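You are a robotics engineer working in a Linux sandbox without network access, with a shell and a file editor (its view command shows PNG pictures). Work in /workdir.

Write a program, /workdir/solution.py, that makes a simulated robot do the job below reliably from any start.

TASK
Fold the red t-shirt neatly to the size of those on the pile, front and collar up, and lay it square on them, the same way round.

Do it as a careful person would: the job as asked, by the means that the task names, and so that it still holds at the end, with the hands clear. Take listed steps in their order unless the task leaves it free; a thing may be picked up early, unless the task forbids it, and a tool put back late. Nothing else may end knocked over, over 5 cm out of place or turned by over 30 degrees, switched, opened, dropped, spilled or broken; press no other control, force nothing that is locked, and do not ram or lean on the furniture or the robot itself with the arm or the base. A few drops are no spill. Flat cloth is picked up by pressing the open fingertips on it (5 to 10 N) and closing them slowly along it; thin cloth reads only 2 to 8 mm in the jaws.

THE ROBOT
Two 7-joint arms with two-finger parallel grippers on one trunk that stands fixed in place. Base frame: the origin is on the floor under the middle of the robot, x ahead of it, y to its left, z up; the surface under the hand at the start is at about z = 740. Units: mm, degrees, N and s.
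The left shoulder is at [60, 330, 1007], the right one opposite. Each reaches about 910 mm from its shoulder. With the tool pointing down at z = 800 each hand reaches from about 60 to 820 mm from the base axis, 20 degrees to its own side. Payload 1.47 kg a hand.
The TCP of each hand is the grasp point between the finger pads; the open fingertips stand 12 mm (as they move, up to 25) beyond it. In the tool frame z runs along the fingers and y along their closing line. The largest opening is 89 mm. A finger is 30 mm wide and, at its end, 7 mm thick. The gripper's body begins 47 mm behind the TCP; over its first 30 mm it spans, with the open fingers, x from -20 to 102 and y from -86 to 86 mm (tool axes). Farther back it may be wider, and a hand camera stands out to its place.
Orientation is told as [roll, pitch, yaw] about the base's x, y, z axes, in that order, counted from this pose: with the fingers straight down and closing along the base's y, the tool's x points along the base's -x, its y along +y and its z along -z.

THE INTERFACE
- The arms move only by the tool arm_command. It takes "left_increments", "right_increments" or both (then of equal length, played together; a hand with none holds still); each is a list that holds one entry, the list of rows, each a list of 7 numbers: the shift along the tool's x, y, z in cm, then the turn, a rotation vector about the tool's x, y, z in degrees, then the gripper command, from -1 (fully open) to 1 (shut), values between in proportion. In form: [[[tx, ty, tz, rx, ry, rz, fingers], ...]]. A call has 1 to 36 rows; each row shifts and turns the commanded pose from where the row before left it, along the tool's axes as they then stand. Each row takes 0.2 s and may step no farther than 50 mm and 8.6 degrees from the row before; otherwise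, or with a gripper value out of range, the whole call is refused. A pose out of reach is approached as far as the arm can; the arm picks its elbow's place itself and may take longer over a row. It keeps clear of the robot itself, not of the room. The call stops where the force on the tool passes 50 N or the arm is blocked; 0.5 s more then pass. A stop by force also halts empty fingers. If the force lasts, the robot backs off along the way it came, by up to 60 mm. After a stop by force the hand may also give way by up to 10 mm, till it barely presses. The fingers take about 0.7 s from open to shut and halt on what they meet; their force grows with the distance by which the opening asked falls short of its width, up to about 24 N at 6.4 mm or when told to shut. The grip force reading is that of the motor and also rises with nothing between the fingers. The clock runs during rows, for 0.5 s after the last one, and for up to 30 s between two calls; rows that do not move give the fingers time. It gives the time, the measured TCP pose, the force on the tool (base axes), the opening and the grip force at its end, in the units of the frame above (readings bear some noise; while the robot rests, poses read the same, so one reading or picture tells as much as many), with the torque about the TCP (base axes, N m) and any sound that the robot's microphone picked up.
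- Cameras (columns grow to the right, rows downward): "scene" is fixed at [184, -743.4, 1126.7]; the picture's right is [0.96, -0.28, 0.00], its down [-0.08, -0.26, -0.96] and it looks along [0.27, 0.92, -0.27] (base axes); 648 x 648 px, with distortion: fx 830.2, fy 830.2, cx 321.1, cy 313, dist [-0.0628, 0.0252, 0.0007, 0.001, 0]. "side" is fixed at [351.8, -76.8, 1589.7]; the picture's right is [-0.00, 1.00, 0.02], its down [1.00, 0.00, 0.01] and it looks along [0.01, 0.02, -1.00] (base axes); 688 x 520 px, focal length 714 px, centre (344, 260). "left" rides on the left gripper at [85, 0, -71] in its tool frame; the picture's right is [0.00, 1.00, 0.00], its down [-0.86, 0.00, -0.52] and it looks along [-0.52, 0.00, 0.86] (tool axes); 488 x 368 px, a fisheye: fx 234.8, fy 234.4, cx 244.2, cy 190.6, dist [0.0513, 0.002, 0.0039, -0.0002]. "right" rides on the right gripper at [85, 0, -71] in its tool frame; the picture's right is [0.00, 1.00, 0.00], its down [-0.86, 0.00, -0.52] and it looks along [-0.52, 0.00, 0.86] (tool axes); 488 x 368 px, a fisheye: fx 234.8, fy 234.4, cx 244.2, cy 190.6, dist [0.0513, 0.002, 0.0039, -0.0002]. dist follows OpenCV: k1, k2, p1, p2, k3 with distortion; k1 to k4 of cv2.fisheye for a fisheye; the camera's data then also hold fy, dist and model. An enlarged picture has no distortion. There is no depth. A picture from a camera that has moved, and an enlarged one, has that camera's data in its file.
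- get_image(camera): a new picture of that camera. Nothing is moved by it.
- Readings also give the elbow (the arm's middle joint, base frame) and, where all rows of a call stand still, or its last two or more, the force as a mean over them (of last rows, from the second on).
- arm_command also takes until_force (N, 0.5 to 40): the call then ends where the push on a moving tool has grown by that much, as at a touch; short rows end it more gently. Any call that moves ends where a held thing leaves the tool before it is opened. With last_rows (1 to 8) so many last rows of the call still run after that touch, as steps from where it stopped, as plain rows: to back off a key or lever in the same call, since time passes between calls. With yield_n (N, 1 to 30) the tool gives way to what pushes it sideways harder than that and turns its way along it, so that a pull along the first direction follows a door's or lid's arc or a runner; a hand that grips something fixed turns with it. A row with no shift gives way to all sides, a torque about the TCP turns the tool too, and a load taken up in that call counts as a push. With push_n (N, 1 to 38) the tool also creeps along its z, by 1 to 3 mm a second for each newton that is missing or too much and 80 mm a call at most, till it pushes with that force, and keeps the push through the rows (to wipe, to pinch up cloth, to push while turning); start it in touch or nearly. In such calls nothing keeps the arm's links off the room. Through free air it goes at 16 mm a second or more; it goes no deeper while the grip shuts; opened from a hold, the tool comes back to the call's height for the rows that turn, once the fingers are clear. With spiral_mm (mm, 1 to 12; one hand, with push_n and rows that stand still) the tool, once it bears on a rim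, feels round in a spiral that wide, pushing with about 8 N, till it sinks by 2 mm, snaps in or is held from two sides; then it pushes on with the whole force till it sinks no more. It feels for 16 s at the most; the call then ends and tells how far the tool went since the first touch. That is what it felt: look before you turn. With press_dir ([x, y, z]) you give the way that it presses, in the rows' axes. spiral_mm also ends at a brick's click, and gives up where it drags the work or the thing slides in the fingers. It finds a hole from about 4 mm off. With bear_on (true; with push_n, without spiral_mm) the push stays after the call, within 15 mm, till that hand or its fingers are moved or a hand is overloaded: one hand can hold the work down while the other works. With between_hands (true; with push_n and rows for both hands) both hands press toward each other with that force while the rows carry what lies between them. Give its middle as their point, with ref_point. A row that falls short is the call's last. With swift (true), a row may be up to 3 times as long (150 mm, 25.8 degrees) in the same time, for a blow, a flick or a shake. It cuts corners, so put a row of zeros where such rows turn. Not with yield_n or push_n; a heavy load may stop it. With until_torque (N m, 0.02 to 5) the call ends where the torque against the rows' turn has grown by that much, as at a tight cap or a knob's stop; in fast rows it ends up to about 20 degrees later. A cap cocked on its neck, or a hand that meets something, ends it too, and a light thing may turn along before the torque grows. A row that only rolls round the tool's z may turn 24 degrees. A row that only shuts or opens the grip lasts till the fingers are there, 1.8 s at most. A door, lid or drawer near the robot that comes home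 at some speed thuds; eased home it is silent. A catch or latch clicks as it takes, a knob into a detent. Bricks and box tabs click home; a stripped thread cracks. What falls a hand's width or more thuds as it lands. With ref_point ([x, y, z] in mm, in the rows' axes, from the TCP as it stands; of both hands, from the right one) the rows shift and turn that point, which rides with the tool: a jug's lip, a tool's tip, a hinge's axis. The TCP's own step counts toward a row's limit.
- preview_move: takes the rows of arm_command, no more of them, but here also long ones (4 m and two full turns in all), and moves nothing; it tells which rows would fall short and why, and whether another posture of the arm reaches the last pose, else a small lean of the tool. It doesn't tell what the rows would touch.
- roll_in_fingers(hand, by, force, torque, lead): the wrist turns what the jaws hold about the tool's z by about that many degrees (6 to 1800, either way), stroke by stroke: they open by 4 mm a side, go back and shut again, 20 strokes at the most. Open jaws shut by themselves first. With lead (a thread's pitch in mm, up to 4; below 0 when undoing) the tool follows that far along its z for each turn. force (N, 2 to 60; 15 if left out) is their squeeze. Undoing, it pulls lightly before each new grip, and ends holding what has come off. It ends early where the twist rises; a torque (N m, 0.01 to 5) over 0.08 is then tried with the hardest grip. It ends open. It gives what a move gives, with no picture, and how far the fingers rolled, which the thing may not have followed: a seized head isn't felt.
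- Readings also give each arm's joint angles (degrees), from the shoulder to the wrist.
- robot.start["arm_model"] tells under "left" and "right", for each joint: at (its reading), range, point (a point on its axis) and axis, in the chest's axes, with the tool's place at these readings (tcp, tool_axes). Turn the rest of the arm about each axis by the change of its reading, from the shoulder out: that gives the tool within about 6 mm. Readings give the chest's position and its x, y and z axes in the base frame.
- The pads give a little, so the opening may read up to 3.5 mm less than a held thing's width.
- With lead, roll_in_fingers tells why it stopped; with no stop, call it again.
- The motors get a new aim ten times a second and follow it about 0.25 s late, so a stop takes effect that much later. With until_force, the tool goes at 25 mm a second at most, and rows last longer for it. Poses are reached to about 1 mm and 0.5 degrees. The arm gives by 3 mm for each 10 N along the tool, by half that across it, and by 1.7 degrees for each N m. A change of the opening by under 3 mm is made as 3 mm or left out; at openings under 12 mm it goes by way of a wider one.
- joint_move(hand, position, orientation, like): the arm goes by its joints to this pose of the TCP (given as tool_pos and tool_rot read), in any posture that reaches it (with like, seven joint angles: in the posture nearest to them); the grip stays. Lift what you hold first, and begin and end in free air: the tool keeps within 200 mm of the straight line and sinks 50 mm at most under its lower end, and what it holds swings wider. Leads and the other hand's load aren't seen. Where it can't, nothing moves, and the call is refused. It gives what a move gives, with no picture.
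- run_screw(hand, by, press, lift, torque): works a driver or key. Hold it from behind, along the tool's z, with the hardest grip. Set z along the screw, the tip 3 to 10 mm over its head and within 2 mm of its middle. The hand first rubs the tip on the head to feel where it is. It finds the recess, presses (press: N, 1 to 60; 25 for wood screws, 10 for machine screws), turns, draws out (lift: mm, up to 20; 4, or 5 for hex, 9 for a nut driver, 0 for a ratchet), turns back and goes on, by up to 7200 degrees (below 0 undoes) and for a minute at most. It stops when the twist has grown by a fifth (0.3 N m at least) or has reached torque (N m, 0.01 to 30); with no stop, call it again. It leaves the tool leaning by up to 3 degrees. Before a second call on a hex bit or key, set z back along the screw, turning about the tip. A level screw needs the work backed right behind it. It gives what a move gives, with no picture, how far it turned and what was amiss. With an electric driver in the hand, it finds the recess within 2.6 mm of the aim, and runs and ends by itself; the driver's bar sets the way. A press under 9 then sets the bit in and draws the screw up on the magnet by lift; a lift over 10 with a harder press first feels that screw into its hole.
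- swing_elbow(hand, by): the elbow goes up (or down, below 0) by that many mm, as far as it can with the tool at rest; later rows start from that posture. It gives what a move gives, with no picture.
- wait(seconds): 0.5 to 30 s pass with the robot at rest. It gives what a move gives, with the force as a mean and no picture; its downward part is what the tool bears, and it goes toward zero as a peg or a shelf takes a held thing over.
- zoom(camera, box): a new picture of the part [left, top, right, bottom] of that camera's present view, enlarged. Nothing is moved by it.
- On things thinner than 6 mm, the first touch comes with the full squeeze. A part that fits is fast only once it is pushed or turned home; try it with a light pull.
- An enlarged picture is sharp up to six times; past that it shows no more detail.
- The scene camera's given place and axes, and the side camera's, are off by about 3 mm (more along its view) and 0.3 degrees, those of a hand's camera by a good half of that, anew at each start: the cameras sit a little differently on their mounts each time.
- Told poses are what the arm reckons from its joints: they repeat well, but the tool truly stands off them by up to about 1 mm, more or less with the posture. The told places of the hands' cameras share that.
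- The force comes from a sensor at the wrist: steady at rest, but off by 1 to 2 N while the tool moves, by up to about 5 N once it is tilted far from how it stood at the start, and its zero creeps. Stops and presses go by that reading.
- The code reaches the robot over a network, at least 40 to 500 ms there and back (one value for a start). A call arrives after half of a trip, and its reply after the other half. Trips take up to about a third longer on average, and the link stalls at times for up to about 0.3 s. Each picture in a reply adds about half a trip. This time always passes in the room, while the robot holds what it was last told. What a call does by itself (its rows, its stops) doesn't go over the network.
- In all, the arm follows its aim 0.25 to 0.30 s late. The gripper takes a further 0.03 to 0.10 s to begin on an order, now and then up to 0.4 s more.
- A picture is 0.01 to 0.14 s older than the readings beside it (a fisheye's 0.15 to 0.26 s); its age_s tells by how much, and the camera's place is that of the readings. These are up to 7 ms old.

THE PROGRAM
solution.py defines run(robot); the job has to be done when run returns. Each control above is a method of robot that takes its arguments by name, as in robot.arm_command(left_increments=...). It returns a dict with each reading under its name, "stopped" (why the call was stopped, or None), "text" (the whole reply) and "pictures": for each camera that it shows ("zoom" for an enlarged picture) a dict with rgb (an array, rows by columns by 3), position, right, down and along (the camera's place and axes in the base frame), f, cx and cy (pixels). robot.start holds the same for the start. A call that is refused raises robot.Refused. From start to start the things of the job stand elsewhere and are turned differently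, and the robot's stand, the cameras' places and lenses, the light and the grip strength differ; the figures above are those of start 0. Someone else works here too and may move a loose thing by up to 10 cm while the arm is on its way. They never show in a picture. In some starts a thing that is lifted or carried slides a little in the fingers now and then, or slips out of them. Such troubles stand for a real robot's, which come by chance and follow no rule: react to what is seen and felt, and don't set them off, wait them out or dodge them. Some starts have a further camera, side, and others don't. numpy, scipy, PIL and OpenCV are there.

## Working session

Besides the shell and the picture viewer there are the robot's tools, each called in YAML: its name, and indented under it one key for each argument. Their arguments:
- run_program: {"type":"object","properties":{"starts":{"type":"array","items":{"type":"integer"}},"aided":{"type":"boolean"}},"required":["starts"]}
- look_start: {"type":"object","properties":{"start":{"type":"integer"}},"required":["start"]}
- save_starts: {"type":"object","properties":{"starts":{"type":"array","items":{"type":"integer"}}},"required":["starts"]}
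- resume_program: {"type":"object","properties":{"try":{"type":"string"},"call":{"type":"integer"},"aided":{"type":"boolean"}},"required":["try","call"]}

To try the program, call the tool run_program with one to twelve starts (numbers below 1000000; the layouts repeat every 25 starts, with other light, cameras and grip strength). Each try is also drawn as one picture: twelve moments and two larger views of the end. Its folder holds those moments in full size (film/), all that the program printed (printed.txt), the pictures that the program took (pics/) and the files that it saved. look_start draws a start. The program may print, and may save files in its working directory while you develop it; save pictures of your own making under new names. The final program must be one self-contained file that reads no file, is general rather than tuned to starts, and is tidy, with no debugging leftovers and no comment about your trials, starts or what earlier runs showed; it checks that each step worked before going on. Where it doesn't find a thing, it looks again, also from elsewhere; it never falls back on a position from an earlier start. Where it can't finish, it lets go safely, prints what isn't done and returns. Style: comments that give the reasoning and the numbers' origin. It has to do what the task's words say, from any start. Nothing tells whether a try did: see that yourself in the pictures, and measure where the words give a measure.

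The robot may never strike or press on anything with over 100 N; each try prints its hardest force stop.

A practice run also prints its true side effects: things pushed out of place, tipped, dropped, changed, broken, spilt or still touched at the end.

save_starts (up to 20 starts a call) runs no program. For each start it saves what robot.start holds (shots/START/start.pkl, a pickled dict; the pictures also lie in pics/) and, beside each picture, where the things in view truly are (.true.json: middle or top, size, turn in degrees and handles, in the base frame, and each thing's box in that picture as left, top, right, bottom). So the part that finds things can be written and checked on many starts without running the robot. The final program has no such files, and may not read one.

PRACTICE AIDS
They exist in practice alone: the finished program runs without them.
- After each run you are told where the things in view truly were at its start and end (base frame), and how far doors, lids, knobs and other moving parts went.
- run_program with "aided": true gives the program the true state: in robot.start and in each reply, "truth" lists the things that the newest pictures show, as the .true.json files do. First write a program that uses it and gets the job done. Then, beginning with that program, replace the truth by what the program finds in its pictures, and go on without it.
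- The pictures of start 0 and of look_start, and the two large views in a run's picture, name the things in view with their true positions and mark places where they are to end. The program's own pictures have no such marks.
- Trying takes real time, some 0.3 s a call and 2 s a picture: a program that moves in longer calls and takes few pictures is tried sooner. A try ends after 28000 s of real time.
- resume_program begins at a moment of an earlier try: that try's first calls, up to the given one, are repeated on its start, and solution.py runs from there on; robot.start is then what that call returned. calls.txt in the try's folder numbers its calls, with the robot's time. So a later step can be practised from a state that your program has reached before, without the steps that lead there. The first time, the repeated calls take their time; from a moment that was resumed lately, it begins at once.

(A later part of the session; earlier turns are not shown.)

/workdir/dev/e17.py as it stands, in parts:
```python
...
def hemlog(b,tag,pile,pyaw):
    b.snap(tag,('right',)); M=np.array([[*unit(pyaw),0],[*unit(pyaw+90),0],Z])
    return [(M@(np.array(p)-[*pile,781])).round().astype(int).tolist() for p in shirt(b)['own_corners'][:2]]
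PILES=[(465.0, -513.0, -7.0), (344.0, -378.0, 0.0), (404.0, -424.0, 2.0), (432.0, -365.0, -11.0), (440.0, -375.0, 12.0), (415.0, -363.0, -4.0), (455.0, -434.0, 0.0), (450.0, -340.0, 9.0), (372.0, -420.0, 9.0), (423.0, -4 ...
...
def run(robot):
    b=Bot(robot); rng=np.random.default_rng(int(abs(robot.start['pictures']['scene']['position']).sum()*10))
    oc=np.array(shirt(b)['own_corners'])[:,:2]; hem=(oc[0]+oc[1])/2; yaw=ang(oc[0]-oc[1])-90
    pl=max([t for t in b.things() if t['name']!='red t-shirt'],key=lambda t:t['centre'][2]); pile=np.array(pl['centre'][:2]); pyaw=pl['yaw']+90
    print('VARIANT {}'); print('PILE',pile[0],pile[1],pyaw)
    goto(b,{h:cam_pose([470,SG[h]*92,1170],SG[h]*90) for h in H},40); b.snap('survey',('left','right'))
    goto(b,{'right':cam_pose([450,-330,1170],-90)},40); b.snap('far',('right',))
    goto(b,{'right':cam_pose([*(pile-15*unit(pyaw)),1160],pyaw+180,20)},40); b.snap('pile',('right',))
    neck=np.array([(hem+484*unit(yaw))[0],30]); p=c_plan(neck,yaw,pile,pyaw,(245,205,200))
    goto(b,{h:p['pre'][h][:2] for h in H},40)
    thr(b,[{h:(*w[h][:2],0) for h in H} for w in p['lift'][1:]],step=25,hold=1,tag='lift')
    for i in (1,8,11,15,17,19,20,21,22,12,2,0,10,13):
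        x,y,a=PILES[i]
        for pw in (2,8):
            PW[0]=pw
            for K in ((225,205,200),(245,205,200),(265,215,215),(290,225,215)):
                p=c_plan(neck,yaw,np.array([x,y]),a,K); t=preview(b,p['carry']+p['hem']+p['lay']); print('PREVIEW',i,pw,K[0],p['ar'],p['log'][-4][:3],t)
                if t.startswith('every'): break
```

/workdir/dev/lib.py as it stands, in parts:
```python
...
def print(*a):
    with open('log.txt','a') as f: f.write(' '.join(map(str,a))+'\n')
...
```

View /workdir/tmp/o.png

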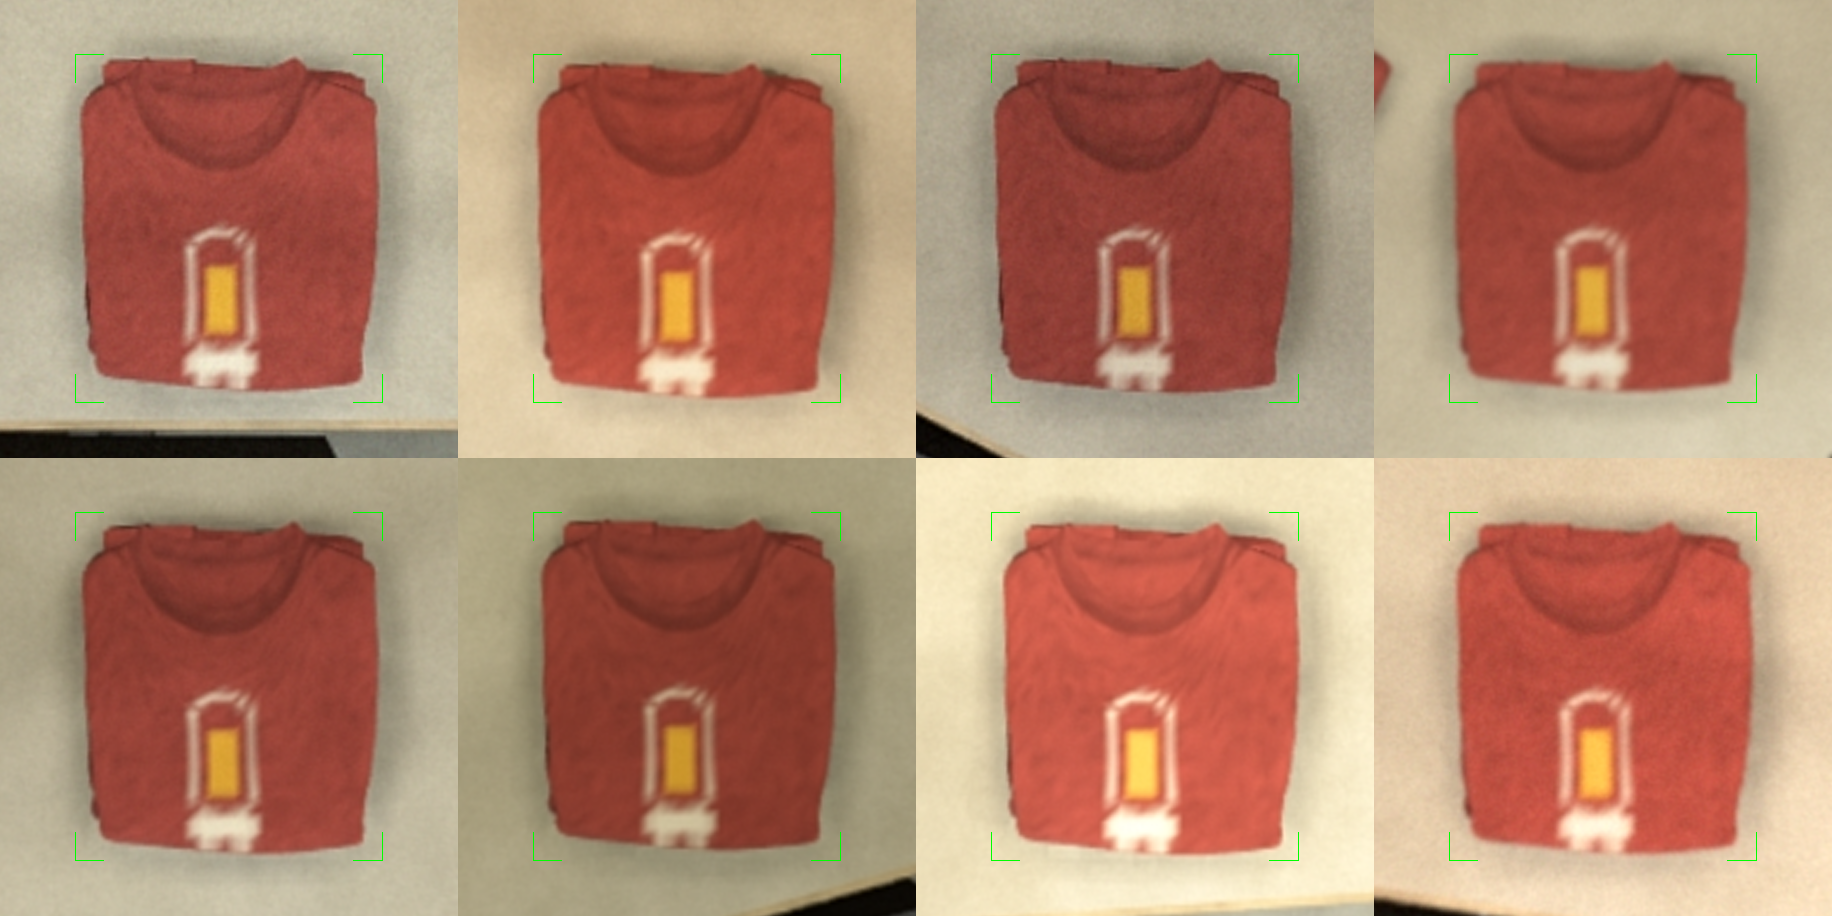

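```bash
cd /workdir && python tmp/mo.py 'runs/018_*/snap_*_b.pkl' 746 180 800 -190 190 1.25 6; cp tmp/o.png tmp/o2.png; python tmp/fin.py 018 0.9; cat tmp/k5.py
```

```text
018_start0 corners [(-126, -90), (95, -107), (91, 113), (-116, 111)] neck [107, 2] top 44.0
018_start1 corners [(-140, -86), (84, -111), (98, 103), (-126, 104)] neck [104, -3] top 44.0
018_start8 corners [(-132, 109), (-135, -92), (83, -106), (104, 90)] neck [106, 1] top 38.0
018_start10 corners [(-114, -88), (95, -110), (105, 108), (-110, 114)] neck [110, 0] top 41.0
018_start11 corners [(-111, 109), (-107, -96), (88, -95), (77, 114)] neck [109, 7] top 48.0
018_start13 corners [(-122, 103), (-119, -106), (95, -109), (95, 102)] neck [108, 0] top 45.0
018_start15 corners [(-123, 116), (-129, -93), (89, -102), (99, 102)] neck [107, 3] top 43.0
018_start20 corners [(-95, -110), (89, -100), (101, 105), (-126, 113)] neck [112, 9] top 44.0
018_start22 corners [(-127, -107), (89, -106), (94, 104), (-128, 102)] neck [101, 2] top 44.0
018_start25 corners [(-121, -91), (94, -112), (101, 105), (-117, 107)] neck [108, 0] top 42.0
018_start35 corners [(-121, -89), (88, -89), (105, 105), (-115, 114)] neck [108, 1] top 48.0
018_start38 corners [(-119, 113), (-120, -101), (95, -102), (63, 129)] neck [62, -9] top 47.0
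import sys; sys.path.insert(0,'.'); sys.path.insert(0,'dev')
import solution as S, numpy as np, kin
for i,(s,p) in enumerate(kin.layouts()):
    pl=S.c_plan(np.array([715.,20]),0,np.array(p[0]['centre'][:2]),p[0]['yaw']+90,S.KS[0])
    print(i,pl['ar'],' '.join('%d/%d/%d'%tuple(l[:3])+('!%d'%l[3] if l[3] else '') for l in pl['log'][:-3]))
```

View /workdir/tmp/o2.png

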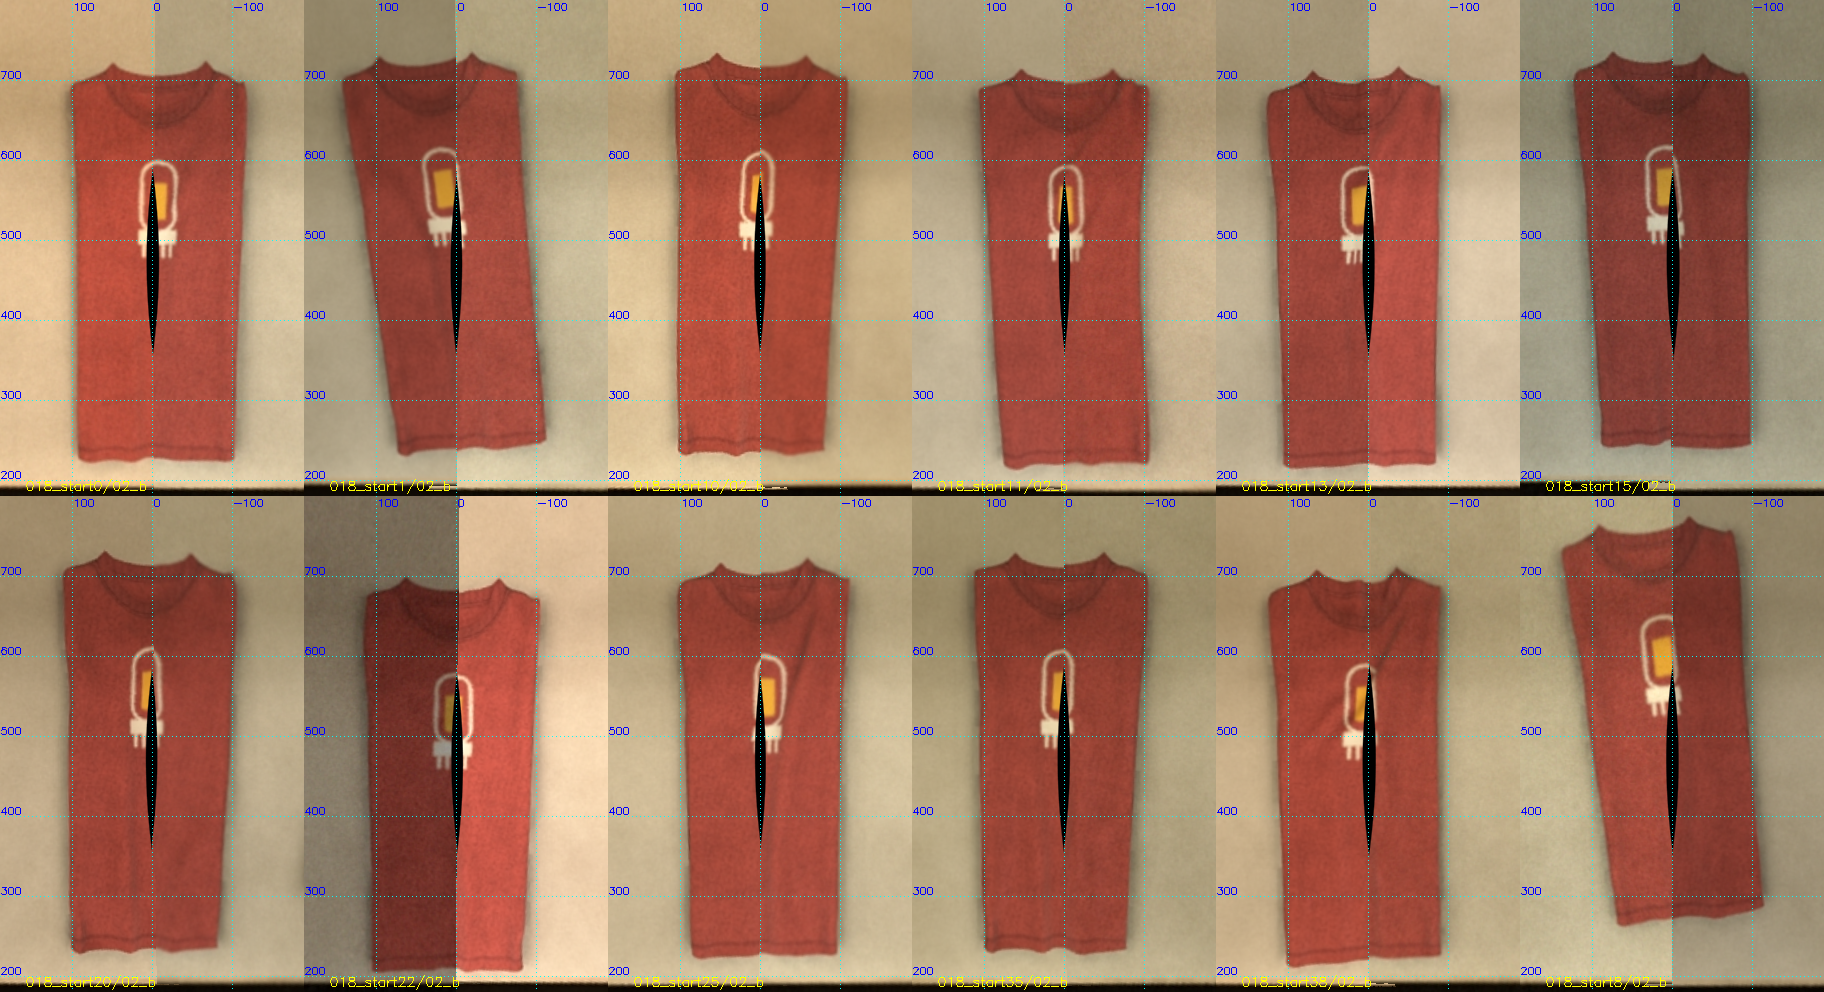

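View /workdir/tmp/o.png

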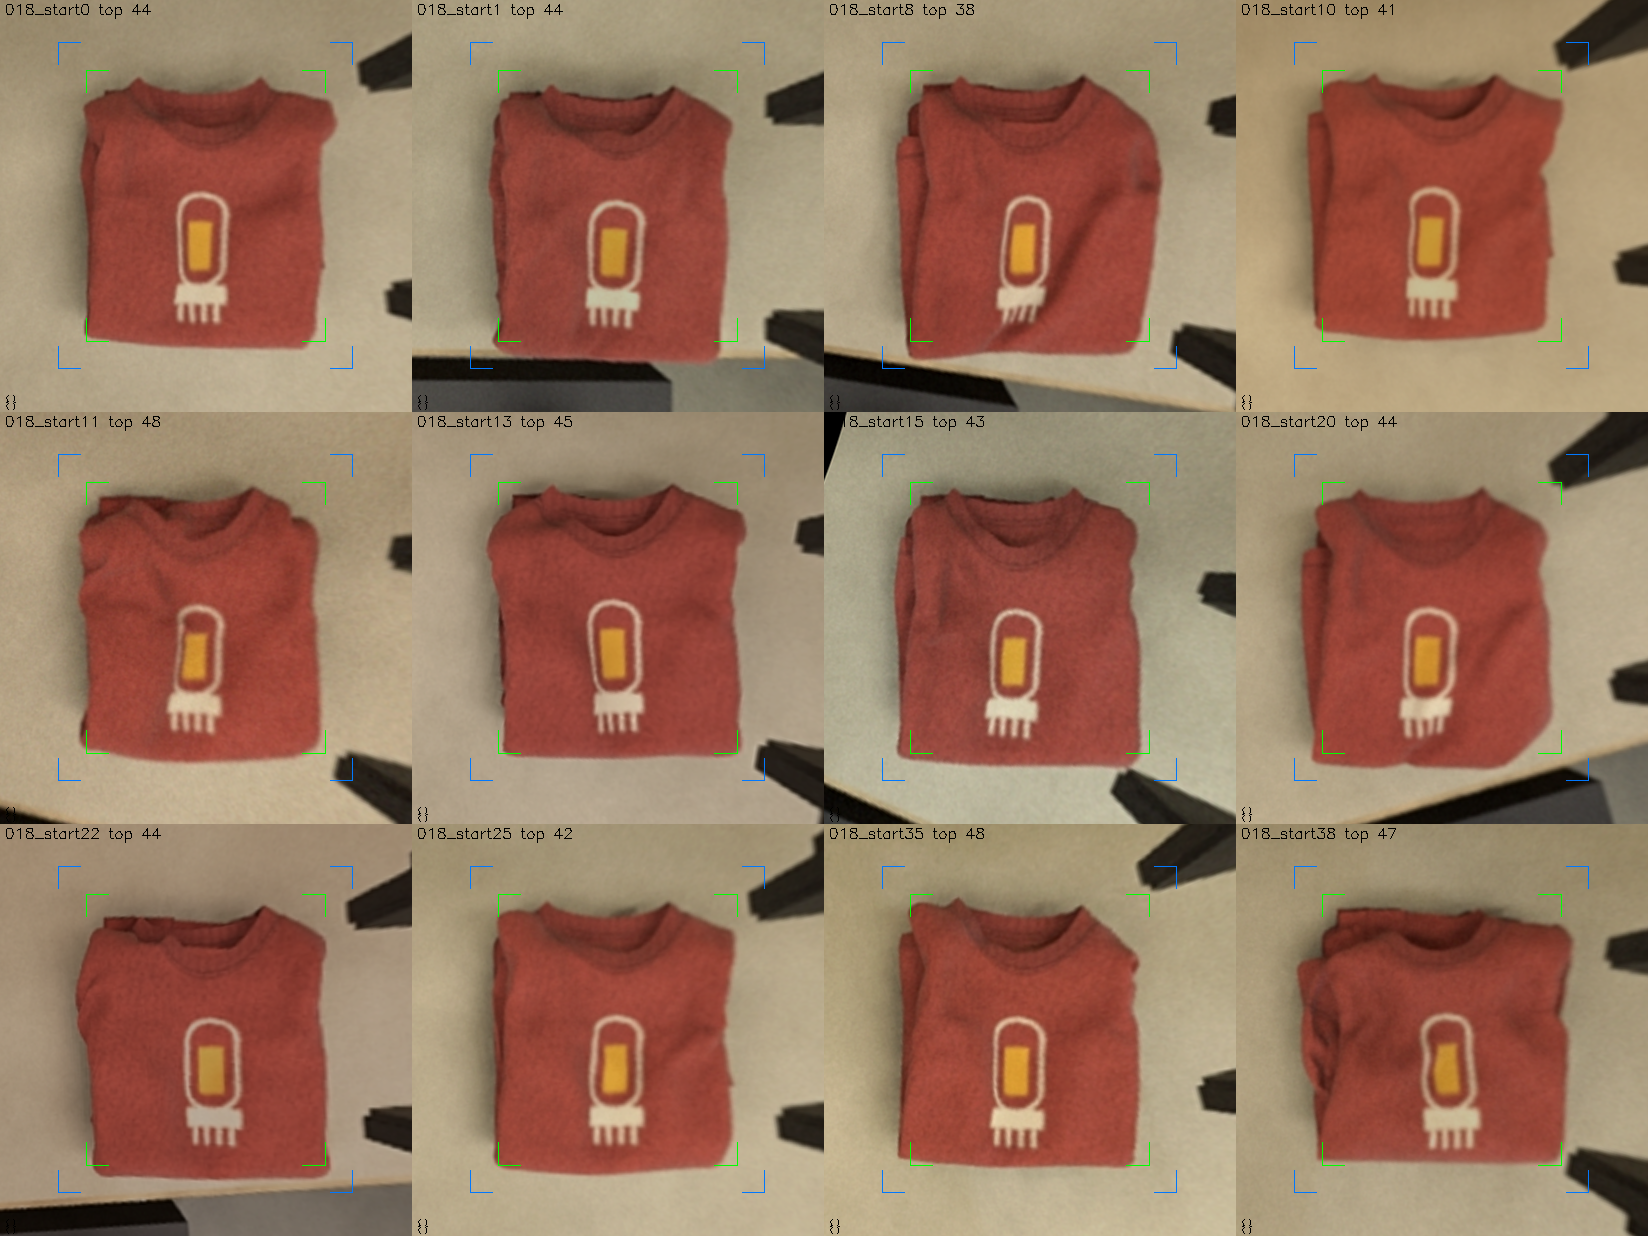

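```bash
cd /workdir && for s in 0 25 10 35 13 38; do echo == $s; grep -E '^(HEM|HANG)' runs/018_start$s/log.txt; done; for s in 1 8 11 15 20 22; do echo == $s; grep -E '^(HEM|HANG)' runs/018_start$s/log.txt; done; python tmp/w2.py 018 pinch,lift,lay 3; cat tmp/w2.py; grep -h PREVIEW runs/018_start{0,10,13}/log.txt | cut -c1-330
```

```text
== 0
HANG -105 [[-111, 42, 16], [-111, -27, 22]]
HEM 15 120 (20, 50, 50) 3.5 [[71, 52, 2], [60, -31, 2]] [[71, 52, 4], [60, -30, 6]]
HEM 15 60 (70, 60, 0) 2.3 [[16, 36, 2], [17, -16, 2]] [[34, 29, 6], [26, -17, 3]]
HEM 15 120 (20, 50, 50) 2.1 [[70, 45, 2], [80, -21, 6]] [[83, 43, 15], [76, -26, 7]]
HEM 15 60 (0, 50, 50) 3.0 [[40, 36, 2], [56, -15, 3]] [[52, 42, 7], [56, -18, 6]]
HEM 15 120 (20, 50, 50) 2.9 [[81, 41, 4], [83, -11, 8]] [[86, 46, 13], [82, -11, 9]]
HEM 15 120 (45, 50, 40) 2.2 [[68, 35, 2], [63, -4, 3]] [[79, 38, 14], [63, -7, 10]]
HEM 15 100 (45, 50, 40) 2.4 [[54, 31, 2], [53, 1, 2]] [[73, 40, 4], [56, -2, 9]]
== 25
HANG -45 [[-42, 38, 20], [-39, -42, 27]]
HEM 15 60 (20, 50, 50) 2.4 [[42, 43, 2], [52, -50, 2]] [[43, 43, 2], [50, -48, 6]]
HEM 15 120 (20, 50, 50) 1.8 [[77, 38, 2], [83, -56, 8]] [[75, 40, 6], [78, -56, 11]]
HEM 15 120 (45, 50, 40) 1.9 [[46, 44, 2], [72, -37, 2]] [[47, 44, 2], [74, -41, 5]]
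HEM 15 120 (0, 50, 50) 2.6 [[73, 37, 6], [84, -44, 9]] [[71, 50, 8], [82, -45, 8]]
HEM 15 120 (0, 50, 50) 2.6 [[77, 32, 7], [86, -39, 9]] [[76, 50, 6], [80, -38, 12]]
HEM 15 60 (0, 50, 50) 1.8 [[50, 27, 3], [60, -33, 9]] [[49, 41, 6], [59, -34, 9]]
HEM 15 100 (45, 50, 40) 2.0 [[59, 35, 2], [64, -20, 3]] [[60, 40, 5], [63, -20, 5]]
== 10
HANG -90 [[-87, 46, 28], [-89, -34, 21]]
HEM 30 120 (45, 50, 40) 2.3 [[68, 55, 2], [42, -30, 2]] [[68, 56, 5], [43, -31, 2]]
HEM 30 120 (70, 60, 0) 1.9 [[63, 41, 2], [33, -18, 2]] [[59, 60, 7], [42, -20, 2]]
HEM 30 120 (30, 100, 0) 2.8 [[100, 43, 2], [72, -24, 2]] [[85, 58, 6], [74, -25, 3]]
HEM 30 120 (45, 50, 40) 2.1 [[85, 40, 2], [61, -18, 2]] [[82, 50, 5], [63, -19, 3]]
HEM 30 90 (45, 50, 40) 2.1 [[77, 34, 2], [58, -12, 2]] [[76, 41, 6], [61, -13, 4]]
HEM 30 60 (70, 60, 0) 1.9 [[55, 32, 2], [41, -10, 2]] [[62, 37, 5], [41, -10, 2]]
HEM 30 100 (45, 50, 40) 2.2 [[83, 34, 2], [59, -6, 2]] [[79, 43, 6], [60, -7, 2]]
== 35
HANG -90 [[-84, 34, 26], [-94, -39, 21]]
HEM 30 120 (70, 60, 0) 3.0 [[48, 39, 2], [27, -32, 2]] [[52, 43, 8], [30, -31, 2]]
HEM 30 60 (0, 50, 50) 2.5 [[65, 34, 2], [69, -27, 2]] [[66, 44, 5], [70, -30, 8]]
HEM 30 60 (20, 50, 50) 3.0 [[69, 34, 2], [58, -28, 3]] [[71, 40, 6], [61, -30, 5]]
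HEM 30 120 (70, 60, 0) 2.1 [[66, 37, 2], [47, -20, 2]] [[69, 39, 7], [51, -20, 3]]
HEM 30 60 (70, 60, 0) 2.2 [[49, 30, 2], [44, -19, 2]] [[51, 32, 3], [45, -19, 2]]
HEM 30 90 (0, 50, 50) 2.3 [[80, 34, 3], [83, -16, 3]] [[76, 39, 9], [84, -19, 7]]
HEM 30 100 (45, 50, 40) 2.9 [[74, 32, 2], [55, -20, 2]] [[77, 35, 7], [57, -21, 4]]
== 13
HANG -80 [[-93, 37, 26], [-84, -45, 30]]
HEM 40 120 (20, 50, 50) 2.6 [[83, 41, 2], [109, -53, 5]] [[91, 60, 8], [90, -54, 7]]
HEM 40 60 (45, 50, 40) 1.8 [[54, 38, 2], [57, -43, 2]] [[62, 44, 10], [58, -42, 6]]
HEM 40 60 (70, 60, 0) 2.0 [[47, 19, 2], [58, -41, 2]] [[49, 26, 14], [58, -39, 5]]
HEM 40 90 (70, 60, 0) 1.8 [[55, 18, 2], [52, -40, 2]] [[55, 22, 13], [53, -39, 4]]
HEM 40 120 (20, 50, 50) 2.6 [[91, 11, 2], [109, -34, 6]] [[90, 31, 14], [92, -38, 8]]
HEM 40 60 (45, 50, 40) 1.9 [[56, 20, 2], [62, -34, 2]] [[60, 24, 8], [63, -35, 7]]
HEM 40 100 (45, 50, 40) 2.0 [[69, 20, 2], [72, -35, 2]] [[66, 26, 7], [73, -36, 8]]
== 38
HANG -80 [[-94, 40, 27], [-73, -35, 31]]
HEM 40 120 (20, 50, 50) 2.0 [[82, 45, 2], [101, -47, 8]] [[74, 42, 8], [80, -51, 12]]
HEM 40 90 (20, 50, 50) 2.6 [[78, 34, 2], [97, -53, 6]] [[79, 48, 7], [85, -55, 9]]
HEM 40 90 (0, 50, 50) 2.8 [[74, 37, 3], [96, -40, 7]] [[75, 50, 5], [84, -43, 6]]
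HEM 40 120 (70, 60, 0) 1.9 [[85, 86, 2], [64, -37, 2]] [[76, 116, 7], [67, -40, 7]]
HEM 40 60 (20, 50, 50) 2.0 [[70, 109, -16], [82, -39, 7]] [[73, 109, -18], [75, -43, 8]]
HEM 40 120 (30, 100, 0) 2.7 [[61, 106, 3], [111, -31, 3]] [[42, 106, -6], [91, -49, 9]]
HEM 40 100 (45, 50, 40) 1.9 [[52, 104, 2], [78, -35, 3]] [[47, 104, 0], [79, -43, 7]]
== 1
HEM static 110 [[73, 57, 8], [63, -36, 18]]
== 8
HEM static 110 [[69, 52, 17], [67, -55, 7]]
== 11
HEM static 110 [[89, 68, 12], [82, -59, 12]]
== 15
HEM static 110 [[77, 41, 17], [70, -37, 11]]
== 20
HEM static 110 [[71, 66, 7], [66, -33, 7]]
== 22
HEM static 110 [[65, 60, 13], [70, -38, 11]]
start0 pi 7.6/6.8 F5 | li 6.8/6.4 F-2 | la 4.4/4.8 F3
start1 pi 7.6/6.8 F6 | li 6.5/6.1 F-1 | la 6.5/6.5 F5
start8 pi 7.2/6.4 F6 | li 6.4/4.9 F-2 | la 6.1/4.3 F3
start10 pi 7.3/6.8 F5 | li 6.8/5.2 F-0 | la 5.2/3.9 F3
start11 pi 4.3/7.0 F5 | li 3.9/4.7 F0 | la 3.9/4.3 F4
start13 pi 6.8/6.0 F4 | li 6.0/4.8 F0 | la 3.6/4.0 F3
start15 pi 6.5/6.8 F5 | li 6.1/4.4 F1 | la 5.1/4.0 F5
start20 pi 8.1/5.9 F4 | li 6.8/4.1 F1 | la 6.8/4.1 F5
start22 pi 6.3/6.3 F5 | li 4.8/6.0 F0 | la 4.8/5.1 F5
start25 pi 6.7/6.4 F6 | li 6.4/5.2 F-1 | la 4.9/4.3 F4
start35 pi 7.6/7.6 F7 | li 6.5/4.4 F0 | la 5.1/3.6 F4
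start38 pi 8.0/5.2 F4 | li 6.7/4.8 F0 | la 2.3/4.0 F3
import sys,glob,re
for d in sorted(glob.glob(f'runs/{sys.argv[1]}_*'),key=lambda d:int(d.split('start')[1])):
    L=open(d+'/log.txt').read().split('\n'); out=[]
    for i,l in enumerate(L):
        m=re.match(r'\[(%s)\]'%sys.argv[2].replace(',','|'),l)
        if m: out.append(m[1][:2]+' '+'/'.join(re.search(r' w ([\d.]+)',L[i+k])[1] for k in (1,2))+' F%.0f'%((float(re.search(r'F \[\S+, (\S+),',L[i+2])[1])-float(re.search(r'F \[\S+, (\S+),',L[i+1])[1]))/2))
    print(d[9:],' | '.join(out[-int(sys.argv[3]):]))
PREVIEW (245, 205, 200) 15 [[50, 6, 0, 0], [72, 56, 50, 0], [40, 50, 50, 0], [10, 36, 36, 0], [12, 30, 30, 0], [20, 26, 26, 0], [30, 24, 20, 0], [36, 32, 20, 0], [38, 36, 20, 0], [38, 36, 20, 0], [38, 36, 20, 0], [20, 30, 30, 0]] every row is in reach
PREVIEW (270, 215, 215) 15 [[50, 6, 0, 0], [72, 56, 50, 0], [40, 50, 50, 0], [10, 36, 36, 0], [12, 30, 30, 0], [20, 26, 26, 0], [30, 24, 20, 0], [36, 32, 20, 0], [38, 36, 20, 0], [38, 36, 20, 0], [38, 36, 20, 0], [20, 30, 30, 0]] every row is in reach
PREVIEW (290, 225, 230) 15 [[50, 6, 0, 0], [72, 56, 50, 0], [40, 50, 50, 0], [10, 36, 36, 0], [12, 30, 30, 0], [20, 26, 26, 0], [30, 26, 20, 0], [36, 32, 20, 0], [38, 36, 20, 0], [38, 36, 20, 0], [38, 36, 20, 0], [20, 30, 30, 0]] every row is in reach
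PREVIEW (220, 195, 180) 15 [[50, 6, 0, 0], [72, 56, 50, 0], [40, 50, 50, 0], [10, 36, 36, 0], [12, 30, 30, 0], [20, 26, 26, 0], [30, 24, 20, 0], [36, 32, 20, 0], [38, 36, 20, 0], [38, 36, 20, 0], [38, 36, 20, 0], [20, 30, 30, 0]] every row is in reach
PREVIEW (245, 205, 200) 30 [[50, 6, 0, 0], [72, 50, 50, 0], [44, 50, 50, 0], [10, 36, 36, 0], [12, 30, 30, 0], [20, 26, 26, 0], [30, 20, 20, 0], [34, 26, 20, 0], [38, 28, 20, 0], [38, 28, 20, 0], [38, 28, 20, 0], [20, 30, 30, 0]] every row is in reach
PREVIEW (270, 215, 215) 30 [[50, 6, 0, 0], [72, 50, 50, 0], [44, 50, 50, 0], [10, 36, 36, 0], [12, 30, 30, 0], [20, 26, 26, 0], [30, 20, 20, 0], [34, 26, 20, 0], [38, 28, 20, 0], [38, 28, 20, 0], [38, 28, 20, 0], [20, 30, 30, 0]] every row is in reach
PREVIEW (290, 225, 230) 30 [[50, 6, 0, 0], [72, 50, 50, 0], [44, 50, 50, 0], [10, 36, 36, 0], [12, 30, 30, 0], [20, 26, 26, 0], [30, 20, 20, 0], [34, 26, 20, 0], [38, 28, 20, 0], [38, 28, 20, 0], [38, 28, 20, 0], [20, 30, 30, 0]] every row is in reach
PREVIEW (220, 195, 180) 30 [[50, 6, 0, 0], [72, 50, 50, 0], [44, 50, 50, 0], [10, 36, 36, 0], [12, 30, 30, 0], [20, 26, 26, 0], [30, 20, 20, 0], [34, 26, 20, 0], [38, 28, 20, 0], [38, 28, 20, 0], [38, 28, 20, 0], [20, 30, 30, 0]] every row is in reach
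PREVIEW (245, 205, 200) 40 [[50, 6, 0, 0], [60, 68, 50, 0], [42, 54, 50, 0], [10, 36, 36, 0], [12, 30, 30, 0], [20, 28, 26, 0], [32, 26, 20, 0], [34, 30, 20, 0], [32, 32, 20, 0], [32, 32, 20, 0], [32, 32, 20, 0], [20, 30, 30, 0]] every row is in reach
PREVIEW (270, 215, 215) 40 [[50, 6, 0, 0], [60, 68, 50, 0], [42, 54, 50, 0], [10, 36, 36, 0], [12, 30, 30, 0], [20, 28, 26, 0], [32, 26, 20, 0], [34, 30, 20, 0], [32, 32, 20, 0], [32, 32, 20, 0], [32, 32, 20, 0], [20, 30, 30, 0]] every row is in reach
PREVIEW (290, 225, 230) 40 [[50, 6, 0, 0], [60, 68, 50, 0], [42, 54, 50, 0], [8, 36, 36, 0], [10, 30, 30, 0], [18, 28, 26, 0], [30, 28, 20, 0], [34, 30, 20, 0], [32, 32, 20, 0], [32, 32, 20, 0], [32, 32, 20, 0], [20, 30, 30, 0]] every row is in reach
PREVIEW (220, 195, 180) 40 [[50, 6, 0, 0], [60, 68, 50, 0], [42, 54, 50, 0], [10, 36, 36, 0], [12, 30, 30, 0], [20, 28, 26, 0], [32, 26, 20, 0], [34, 30, 20, 0], [32, 32, 20, 0], [32, 32, 20, 0], [32, 32, 20, 0], [20, 30, 30, 0]] every row is in reach
```

```bash
cd /workdir && cat > dev/vis.py <<'EOF'
import cv2
import numpy as np
from scipy.ndimage import map_coordinates
TABLE = 740

OPEN_SIDE = [(0, 182), (290, 182), (281, 220), (384, 276), (441, 183), (452, 161)]
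TUCKED_SIDE = [(0, 93), (475, 109)]
COLLAR = [(483, 76), (497, 58), (484, 33), (480, 0), (484, -33), (497, -58), (483, -76)]
FOLDED = np.array([(-107, 90), (-50, 99), (90, 101), (112, 78), (112, -55), (100, -98), (0, -103), (-110, -90), (-114, -30)], float)

def shirt_outline(tucked):
    left, right = (np.array(TUCKED_SIDE if side in tucked else OPEN_SIDE, float) * (1, side) for side in (1, -1))
    return np.vstack([left, COLLAR, right[::-1]])

class Place:
    def __init__(self, origin, heading):
        self.origin, self.heading = np.asarray(origin, float)[:2], heading
        cos, sin = np.cos(np.radians(heading)), np.sin(np.radians(heading))
        self.ahead, self.left = np.array([cos, sin, 0]), np.array([-sin, cos, 0])
    def at(self, a, c, z):
        return np.append(self.origin, z) + np.multiply.outer(a, self.ahead) + np.multiply.outer(c, self.left)
    def moved(self, a, c, turn):
        return Place(self.at(a, c, 0), (self.heading + turn + 180) % 360 - 180)

class Sight:
    def __init__(self, pictures):
        self.views = []
        for picture in pictures:
            red, green = cv2.split(cv2.GaussianBlur(picture["rgb"].astype(np.float32), (0, 0), 0.6) + 8)[:2]
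            bright = np.percentile(green, 90)
            redness = np.log(red / green)
            redness -= np.median(redness[green >= bright])
            cloth = np.clip((redness - 0.3) / 0.2, -1, 1)
            hidden = cv2.dilate(((red < 0.35 * bright) & (cloth < 0)).astype(np.uint8), np.ones((5, 5)))
            hidden[300:] = 1
            self.views.append((picture, cloth, 1.0 - hidden))
    def __call__(self, points):
        value, nearest = np.zeros(points.shape[:-1]), np.full(points.shape[:-1], np.inf)
        for picture, cloth, shown in self.views:
            ray = points - picture["position"]
            x, y, z = (ray @ picture[axis] for axis in ("right", "down", "along"))
            off = np.maximum(np.hypot(x, y), 1e-9)
            angle = np.arctan2(off, z)
            scale = angle * np.polyval([*picture["dist"][::-1], 1], angle ** 2) / off
            pixel = [picture["fy"] * y * scale + picture["cy"], picture["f"] * x * scale + picture["cx"]]
            distance = np.linalg.norm(ray, axis=-1)
            best = (angle < 1.1) & (distance < nearest) & (map_coordinates(shown, pixel, order=1) > 0.99)
            value[best], nearest[best] = map_coordinates(cloth, pixel, order=1)[best], distance[best]
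        return value

def search(sight, outline, z, headings):
    cell, band = 6, 5
    xs, ys = np.arange(-200, 1300, cell), np.arange(-1100, 1000, cell)
    seen = sight(Place((0, 0), 0).at(*np.meshgrid(xs, ys, indexing="ij"), z)).astype(np.float32)
    best_score, best = -np.inf, None
    for heading in headings:
        corners = Place((0, 0), heading).at(*outline.T, z)[:, :2] / cell
        low = np.floor(corners.min(0)) - band
        inside = np.zeros((corners.max(0) - low + band + 1).astype(int), np.float32)
        cv2.fillPoly(inside, [np.rint(corners - low).astype(np.int32)[:, ::-1]], 1)
        pattern = 2 * inside - cv2.dilate(inside, np.ones((2 * band + 1,) * 2))
        _, score, _, (j, i) = cv2.minMaxLoc(cv2.matchTemplate(seen, pattern, cv2.TM_CCORR))
        if score > best_score:
            best_score, best = score, Place(np.array([xs[i], ys[j]]) - low * cell, heading)
    return best

def edge_offsets(sight, place, points, normals, z, reach):
    steps = np.arange(-reach - 5, reach + 5) + 0.5
    probes = points[:, None] + steps[:, None] * normals[:, None]
    total = np.cumsum(np.pad(sight(place.at(probes[..., 0], probes[..., 1], z)), ((0, 0), (1, 0))), axis=1)
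    drop = (2 * total[:, 5:-5] - total[:, :-10] - total[:, 10:]) / 10
    offsets = np.arange(-reach, reach + 1.0)
    return np.where(drop.max(1) > 0.55, offsets[np.argmax(drop - 0.003 * abs(offsets), axis=1)], np.nan)

def border(outline):
    points, normals = [], []
    for p, q in zip(outline, np.roll(outline, -1, axis=0)):
        length = np.linalg.norm(q - p)
        count = int(length // 8) + 1
        points += [p + (q - p) * (k + 0.5) / count for k in range(count)]
        normals += [(q - p)[::-1] * (-1, 1) / length] * count
    return np.array(points), np.array(normals)

def fit(sight, place, outline, z):
    points, normals = border(outline)
    lever = np.radians(points[:, 0] * normals[:, 1] - points[:, 1] * normals[:, 0])
    for reach in (25, 15, 10, 10):
        offsets = edge_offsets(sight, place, points, normals, z, reach)
        found = ~np.isnan(offsets)
        weight = 1 / np.hypot(1, offsets[found] / (reach / 4))
        change = np.linalg.lstsq(np.c_[normals, lever][found] * weight[:, None], offsets[found] * weight, rcond=1e-3)[0]
        place = place.moved(*change)
    return place

def match(sight, place, outline, z, margin=10):
    points, normals = border(outline)
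    inner, outer = (sight(place.at(*(points + d * normals).T, z)) for d in (-margin, margin))
    shown = (inner != 0) & (outer != 0)
    return shown.mean(), ((inner > 0) & (outer < 0)).sum() / max(shown.sum(), 1)
EOF
cat > tmp/vt.py <<'EOF'
import sys,glob,re,pickle,time; sys.path.insert(0,'dev')
from vis import *
def things(s): t=s['truth']; return t['things'] if isinstance(t,dict) else t
def own(pl,p): d=np.array(p[:2])-pl.origin; return np.array([d@pl.ahead[:2],d@pl.left[:2]]).round(1)
def sh(s): return [t for t in things(s) if t['name']=='red t-shirt'][0]
for f in sorted(glob.glob('runs/019_*/snap_01*')):
    s=pickle.load(open(f,'rb')); t0=time.time(); S=Sight(s['pics'].values()); O=shirt_outline(()); p0=search(S,O,742,range(-180,180,5)); p=fit(S,p0,O,742); t=sh(s)
    print(f[5:16],'flat',np.round(match(S,p,O,742),2),own(p,t['own_corners'][0]),own(p,t['own_corners'][1]),own(p,t['neck']),round(time.time()-t0,2))
for f in sorted(glob.glob('runs/01[678]_*/snap_*_a.pkl')):
    s=pickle.load(open(f,'rb')); S=Sight(s['pics'].values()); t=sh(s); r=[]
    for side in (1,-1):
        O=shirt_outline((side,)); p=fit(S,search(S,O,743,range(-40,41,4)),O,743); r.append((match(S,p,O,743)[::-1],side,p))
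    m,side,p=max(r,key=lambda x:x[0])
    print(f[5:16],'half',side,np.round(m,2),round(min(x[0][0] for x in r),2),own(p,t['own_corners'][1 if side>0 else 0]),own(p,t['neck']),'fold edge',edge_offsets(S,p,np.array([(a,0.) for a in (20,120,240,360,404,450)])+(0,side*100),np.array([(0,side)]*6),745,25)+100)
for f in sorted(glob.glob('runs/01[678]_*/snap_*_b.pkl')):
    s=pickle.load(open(f,'rb')); S=Sight(s['pics'].values()); t=sh(s)
    O=shirt_outline((1,-1)); p=fit(S,search(S,O,746,range(-40,41,4)),O,746)
    print(f[5:16],'strip',np.round(match(S,p,O,746),2),own(p,t['neck']),*[edge_offsets(S,p,np.array([(a,0.) for a in (20,240,404,450)])+(0,side*100),np.array([(0,side)]*4),746,25)+100 for side in (1,-1)])
EOF
python tmp/vt.py
```

```text
019_start26 flat [1. 1.] [ -0.8 181.6] [  -0.5 -183.6] [ 4.833e+02 -2.000e-01] 0.25
019_start39 flat [1. 1.] [  2.7 181.8] [   2.6 -182.5] [4.865e+02 1.000e-01] 0.24
019_start42 flat [1.   0.99] [ -4.  179.8] [  -1.9 -185.1] [481.1   0.6] 0.24
019_start50 flat [1. 1.] [  1.8 178.1] [   4.2 -185.9] [487.   -0.7] 0.25
019_start60 flat [1. 1.] [  2.8 183.6] [   0.3 -181.6] [485.3  -1.5] 0.24
019_start70 flat [1.   0.96] [ -1.5 179.7] [  -1.1 -185.3] [482.2  -2.9] 0.23
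019_start72 flat [1. 1.] [1.000e-01 1.843e+02] [  -0.8 -180.7] [483.2   0. ] 0.24
019_start83 flat [1. 1.] [  1.2 181.7] [-1.000e-01 -1.835e+02] [484.5  -2. ] 0.25
016_start0/ half 1 [0.97 1.  ] 0.59 [   1.8 -180. ] [482.4   2.7] fold edge [104. 105. 107. 107. 108. 108.]
016_start1/ half -1 [0.96 1.  ] 0.59 [ -0.7 185.1] [478.6  -1.1] fold edge [ 98. 102. 105. 106. 107. 107.]
016_start10 half -1 [1. 1.] 0.6 [  3.5 185.1] [482.5  -2.5] fold edge [100. 102. 103. 106. 107. 107.]
016_start11 half 1 [1. 1.] 0.6 [   2.2 -182.3] [483.5   2.3] fold edge [101. 105. 106. 105. 108. 108.]
016_start13 half 1 [1. 1.] 0.59 [   0.8 -184. ] [480.    4.7] fold edge [100. 101. 103. 105. 107. 109.]
016_start17 half -1 [1. 1.] 0.59 [ -0.4 184.2] [480.1  -3.1] fold edge [ 93.  99. 102. 103. 103. 106.]
016_start20 half -1 [0.99 1.  ] 0.6 [  1.8 183.6] [481.   -1.1] fold edge [ 96. 101. 104. 106. 108. 106.]
016_start21 half -1 [0.99 1.  ] 0.6 [ -0.8 185. ] [4.802e+02 1.000e-01] fold edge [ 96. 101. 104. 105. 106. 107.]
016_start22 half 1 [0.97 1.  ] 0.6 [   3.5 -179.6] [484.2   6. ] fold edge [104. 103. 103. 105. 107. 108.]
016_start24 half -1 [0.99 1.  ] 0.6 [  2.7 184.4] [483.   -3.6] fold edge [ 99.  98. 100. 104. 105. 106.]
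016_start6/ half -1 [0.97 0.91] 0.28 [  2.3 190.5] [480.6  -1. ] fold edge [ 96. 100. 102. 105. 106. 106.]
016_start8/ half -1 [1. 1.] 0.6 [  1.2 185.8] [480.5  -1.6] fold edge [100. 103. 104. 105. 106. 106.]
017_start0/ half 1 [1. 1.] 0.6 [   2.9 -178.7] [482.2   5.2] fold edge [ 94.  96. 100. 105. 109. 111.]
017_start1/ half -1 [0.98 1.  ] 0.59 [ -2.1 181. ] [4.798e+02 2.000e-01] fold edge [ 89.  94. 103. 105. 108. 106.]
017_start10 half -1 [0.82 1.  ] 0.3 [  3.9 183.8] [482.5  -6.8] fold edge [ 78.  83.  91.  99. 104. 108.]
017_start11 half 1 [1. 1.] 0.6 [   2.5 -178.2] [483.2   1.9] fold edge [ 93.  95.  98. 103. 107. 110.]
017_start13 half 1 [1. 1.] 0.59 [   1.1 -181.6] [481.1   4. ] fold edge [ 93.  96. 100. 104. 107. 109.]
017_start17 half -1 [1. 1.] 0.6 [ -0.4 182.6] [480.7  -1.6] fold edge [ 90.  93. 101. 105. 107. 106.]
017_start20 half -1 [1. 1.] 0.6 [  1.1 178.3] [483.4  -4.2] fold edge [ 90.  94. 101. 106. 107. 108.]
017_start21 half -1 [0.99 1.  ] 0.58 [  0.2 181.3] [481.6  -1.6] fold edge [ 87.  97.  99. 104. 106. 109.]
017_start22 half 1 [1. 1.] 0.58 [   3.4 -175.4] [485.9   6.5] fold edge [ 87.  92.  97. 104. 109. 110.]
017_start24 half -1 [0.89 1.  ] 0.51 [  3.  181.9] [482.2  -2.7] fold edge [ 79.  86.  95. 103. 106. 108.]
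017_start6/ half -1 [0.99 0.95] 0.31 [  1.1 186.5] [480.6  -2.3] fold edge [ 90.  97.  99. 104. 106. 108.]
017_start8/ half -1 [0.99 1.  ] 0.59 [  0. 179.] [480.5   0. ] fold edge [ 93.  96. 100. 105. 106. 108.]
018_start0/ half 1 [1. 1.] 0.59 [   1.2 -177.7] [483.9   3.6] fold edge [ 93.  96. 101. 106. 109. 109.]
018_start1/ half -1 [0.96 1.  ] 0.59 [ -2.2 180.9] [479.    1.8] fold edge [ 89.  95. 102. 105. 108. 107.]
018_start10 half -1 [1. 1.] 0.6 [  2.  180.3] [482.8  -4.7] fold edge [ 92.  93.  99. 105. 107. 109.]
018_start11 half 1 [1. 1.] 0.6 [   2.7 -179.6] [483.8   1.8] fold edge [ 93.  95. 100. 106. 108. 108.]
018_start13 half 1 [0.99 1.  ] 0.58 [  -0.2 -180.4] [481.1   3.3] fold edge [ 90.  96. 101. 106. 110. 110.]
018_start15 half -1 [0.98 1.  ] 0.59 [ -0.5 178.3] [481.9  -2.5] fold edge [ 92.  96. 100. 106. 107. 107.]
018_start20 half -1 [1. 1.] 0.59 [  1.5 177.9] [483.   -3.6] fold edge [ 91.  94. 102. 106. 108. 108.]
018_start22 half 1 [1. 1.] 0.59 [   3.4 -178.3] [485.    6.2] fold edge [ 95.  98. 100. 105. 109. 109.]
018_start25 half 1 [1. 1.] 0.6 [   1.9 -178.5] [484.   1.] fold edge [ 94.  95.  99. 104. 107. 108.]
018_start35 half -1 [1. 1.] 0.59 [  3.8 181.3] [482.8  -3.2] fold edge [ 87.  91.  97. 104. 106. 108.]
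018_start38 half 1 [0.99 1.  ] 0.59 [   1.6 -182. ] [482.4   3.4] fold edge [ 95.  97. 100. 104. 108. 110.]
018_start8/ half -1 [1. 1.] 0.6 [ -0.3 181.8] [481.1  -2.4] fold edge [ 91.  96. 100. 106. 108. 107.]
016_start0/ strip [1.   0.81] [483.8  -3.6] [117. 113. 108. 107.] [ 96. 102. 107. 106.]
016_start1/ strip [1.   0.88] [483.2  -2.8] [106. 106. 104. 105.] [ 95. 102. 104. 108.]
016_start10 strip [1.   0.96] [483.4  -1.3] [107. 101. 103. 104.] [ 99. 100. 106. 106.]
016_start11 strip [1.   0.87] [484.9  -1.8] [106. 104. 106. 107.] [106. 103. 104. 104.]
016_start13 strip [1.   0.94] [482.4   4.3] [102. 101. 106. 106.] [107. 102. 102. 101.]
016_start17 strip [1.   0.93] [481.1   0.6] [106. 102. 103. 102.] [ 94. 104. 103. 103.]
016_start20 strip [1.   0.93] [4.833e+02 4.000e-01] [106. 104. 107. 109.] [ 95. 103. 108. 106.]
016_start21 strip [1.   0.99] [483.4   2.4] [ 98. 102. 106. 109.] [ 99. 102. 107. 105.]
016_start22 strip [1.   0.75] [484.8   2.9] [125. 118. 115. 113.] [ 95. 103. 108. 108.]
016_start24 strip [1.   0.93] [484.2  -1.5] [108. 102. 101. 102.] [ 96. 100. 106. 107.]
016_start6/ strip [0.87 0.99] [482.6   4.9] [100. 102. 106. 108.] [ 98. 103. 107. 105.]
016_start8/ strip [1.   0.98] [483.7  -1.7] [104. 103. 104. 106.] [ 99. 102. 104. 106.]
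017_start0/ strip [1. 1.] [482.    1.3] [ 94. 101. 107. 108.] [ 96. 101. 107. 109.]
017_start1/ strip [1.   0.97] [482.6   4.5] [ 90. 100. 108. 111.] [ 91. 100. 109. 107.]
017_start10 strip [1.   0.74] [483.2   2. ] [ 95.  99. 107. 108.] [ 77.  86. 101. 106.]
017_start11 strip [1.   0.99] [482.5  -0.9] [ 92.  97. 105. 108.] [ 93.  96. 104. 108.]
017_start13 strip [1.   0.98] [480.1   1.7] [ 94.  98. 105. 104.] [ 94.  99. 104. 107.]
017_start17 strip [1.   0.99] [481.3   1.7] [ 91.  99. 106. 109.] [ 88. 100. 107. 107.]
017_start20 strip [1.   0.99] [483.4  -0.9] [ 91.  98. 105. 106.] [ 86.  98. 104. 105.]
017_start21 strip [1.   0.99] [483.5   2.5] [ 93.  99. 107. 109.] [ 90. 100. 107. 108.]
017_start22 strip [0.98 0.9 ] [478.8   4.3] [ 92.  99. 106. 106.] [ 83.  97. 106. 109.]
017_start24 strip [1.  0.9] [483.3   1.3] [ 94.  99. 105. 106.] [ 79.  95. 105. 106.]
017_start6/ strip [0.93 0.99] [482.2   2.2] [ 95.  99. 105. 107.] [ 93.  98. 105. 107.]
017_start8/ strip [1.   0.99] [482.2   1.7] [ 95. 100. 105. 106.] [ 94.  98. 105. 106.]
018_start0/ strip [1. 1.] [484.8   2.5] [ 99. 102. 107. 110.] [ 96. 102. 108. 109.]
018_start1/ strip [1.   0.98] [481.8   1.6] [ 92. 100. 107. 108.] [ 93.  99. 107. 110.]
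018_start10 strip [1.   0.99] [483.4   1.1] [ 90.  98. 106. 108.] [ 91.  98. 107. 108.]
018_start11 strip [1.   0.85] [484.   -5.2] [ 91.  99. 104. 104.] [ 92.  88. 102. 106.]
018_start13 strip [1.   0.99] [479.5  -3.1] [ 95.  99. 108. 109.] [ 94. 101. 106. 109.]
018_start15 strip [1.   0.94] [483.8   1.1] [ 93. 100. 108. 110.] [ 93.  99. 108. 108.]
018_start20 strip [1.   0.98] [481.5   1.2] [ 92.  99. 107. 109.] [ 90. 101. 107. 107.]
018_start22 strip [0.87 0.99] [483.7   3.3] [ 95. 101. 111. 109.] [ 92. 101. 107. 109.]
018_start25 strip [1.   0.98] [481.1  -4.9] [ 90.  96. 104. 106.] [ 92.  97. 105. 108.]
018_start35 strip [1.   0.99] [484.8   0.7] [ 91. 100. 106. 108.] [ 85.  95. 107. 109.]
018_start38 strip [1.   0.96] [479.5  -5.4] [ 95. 100. 106. 107.] [ 97. 100. 104. 108.]
018_start8/ strip [1. 1.] [483.6   1.7] [ 92.  99. 107. 109.] [ 92.  98. 108. 108.]
```

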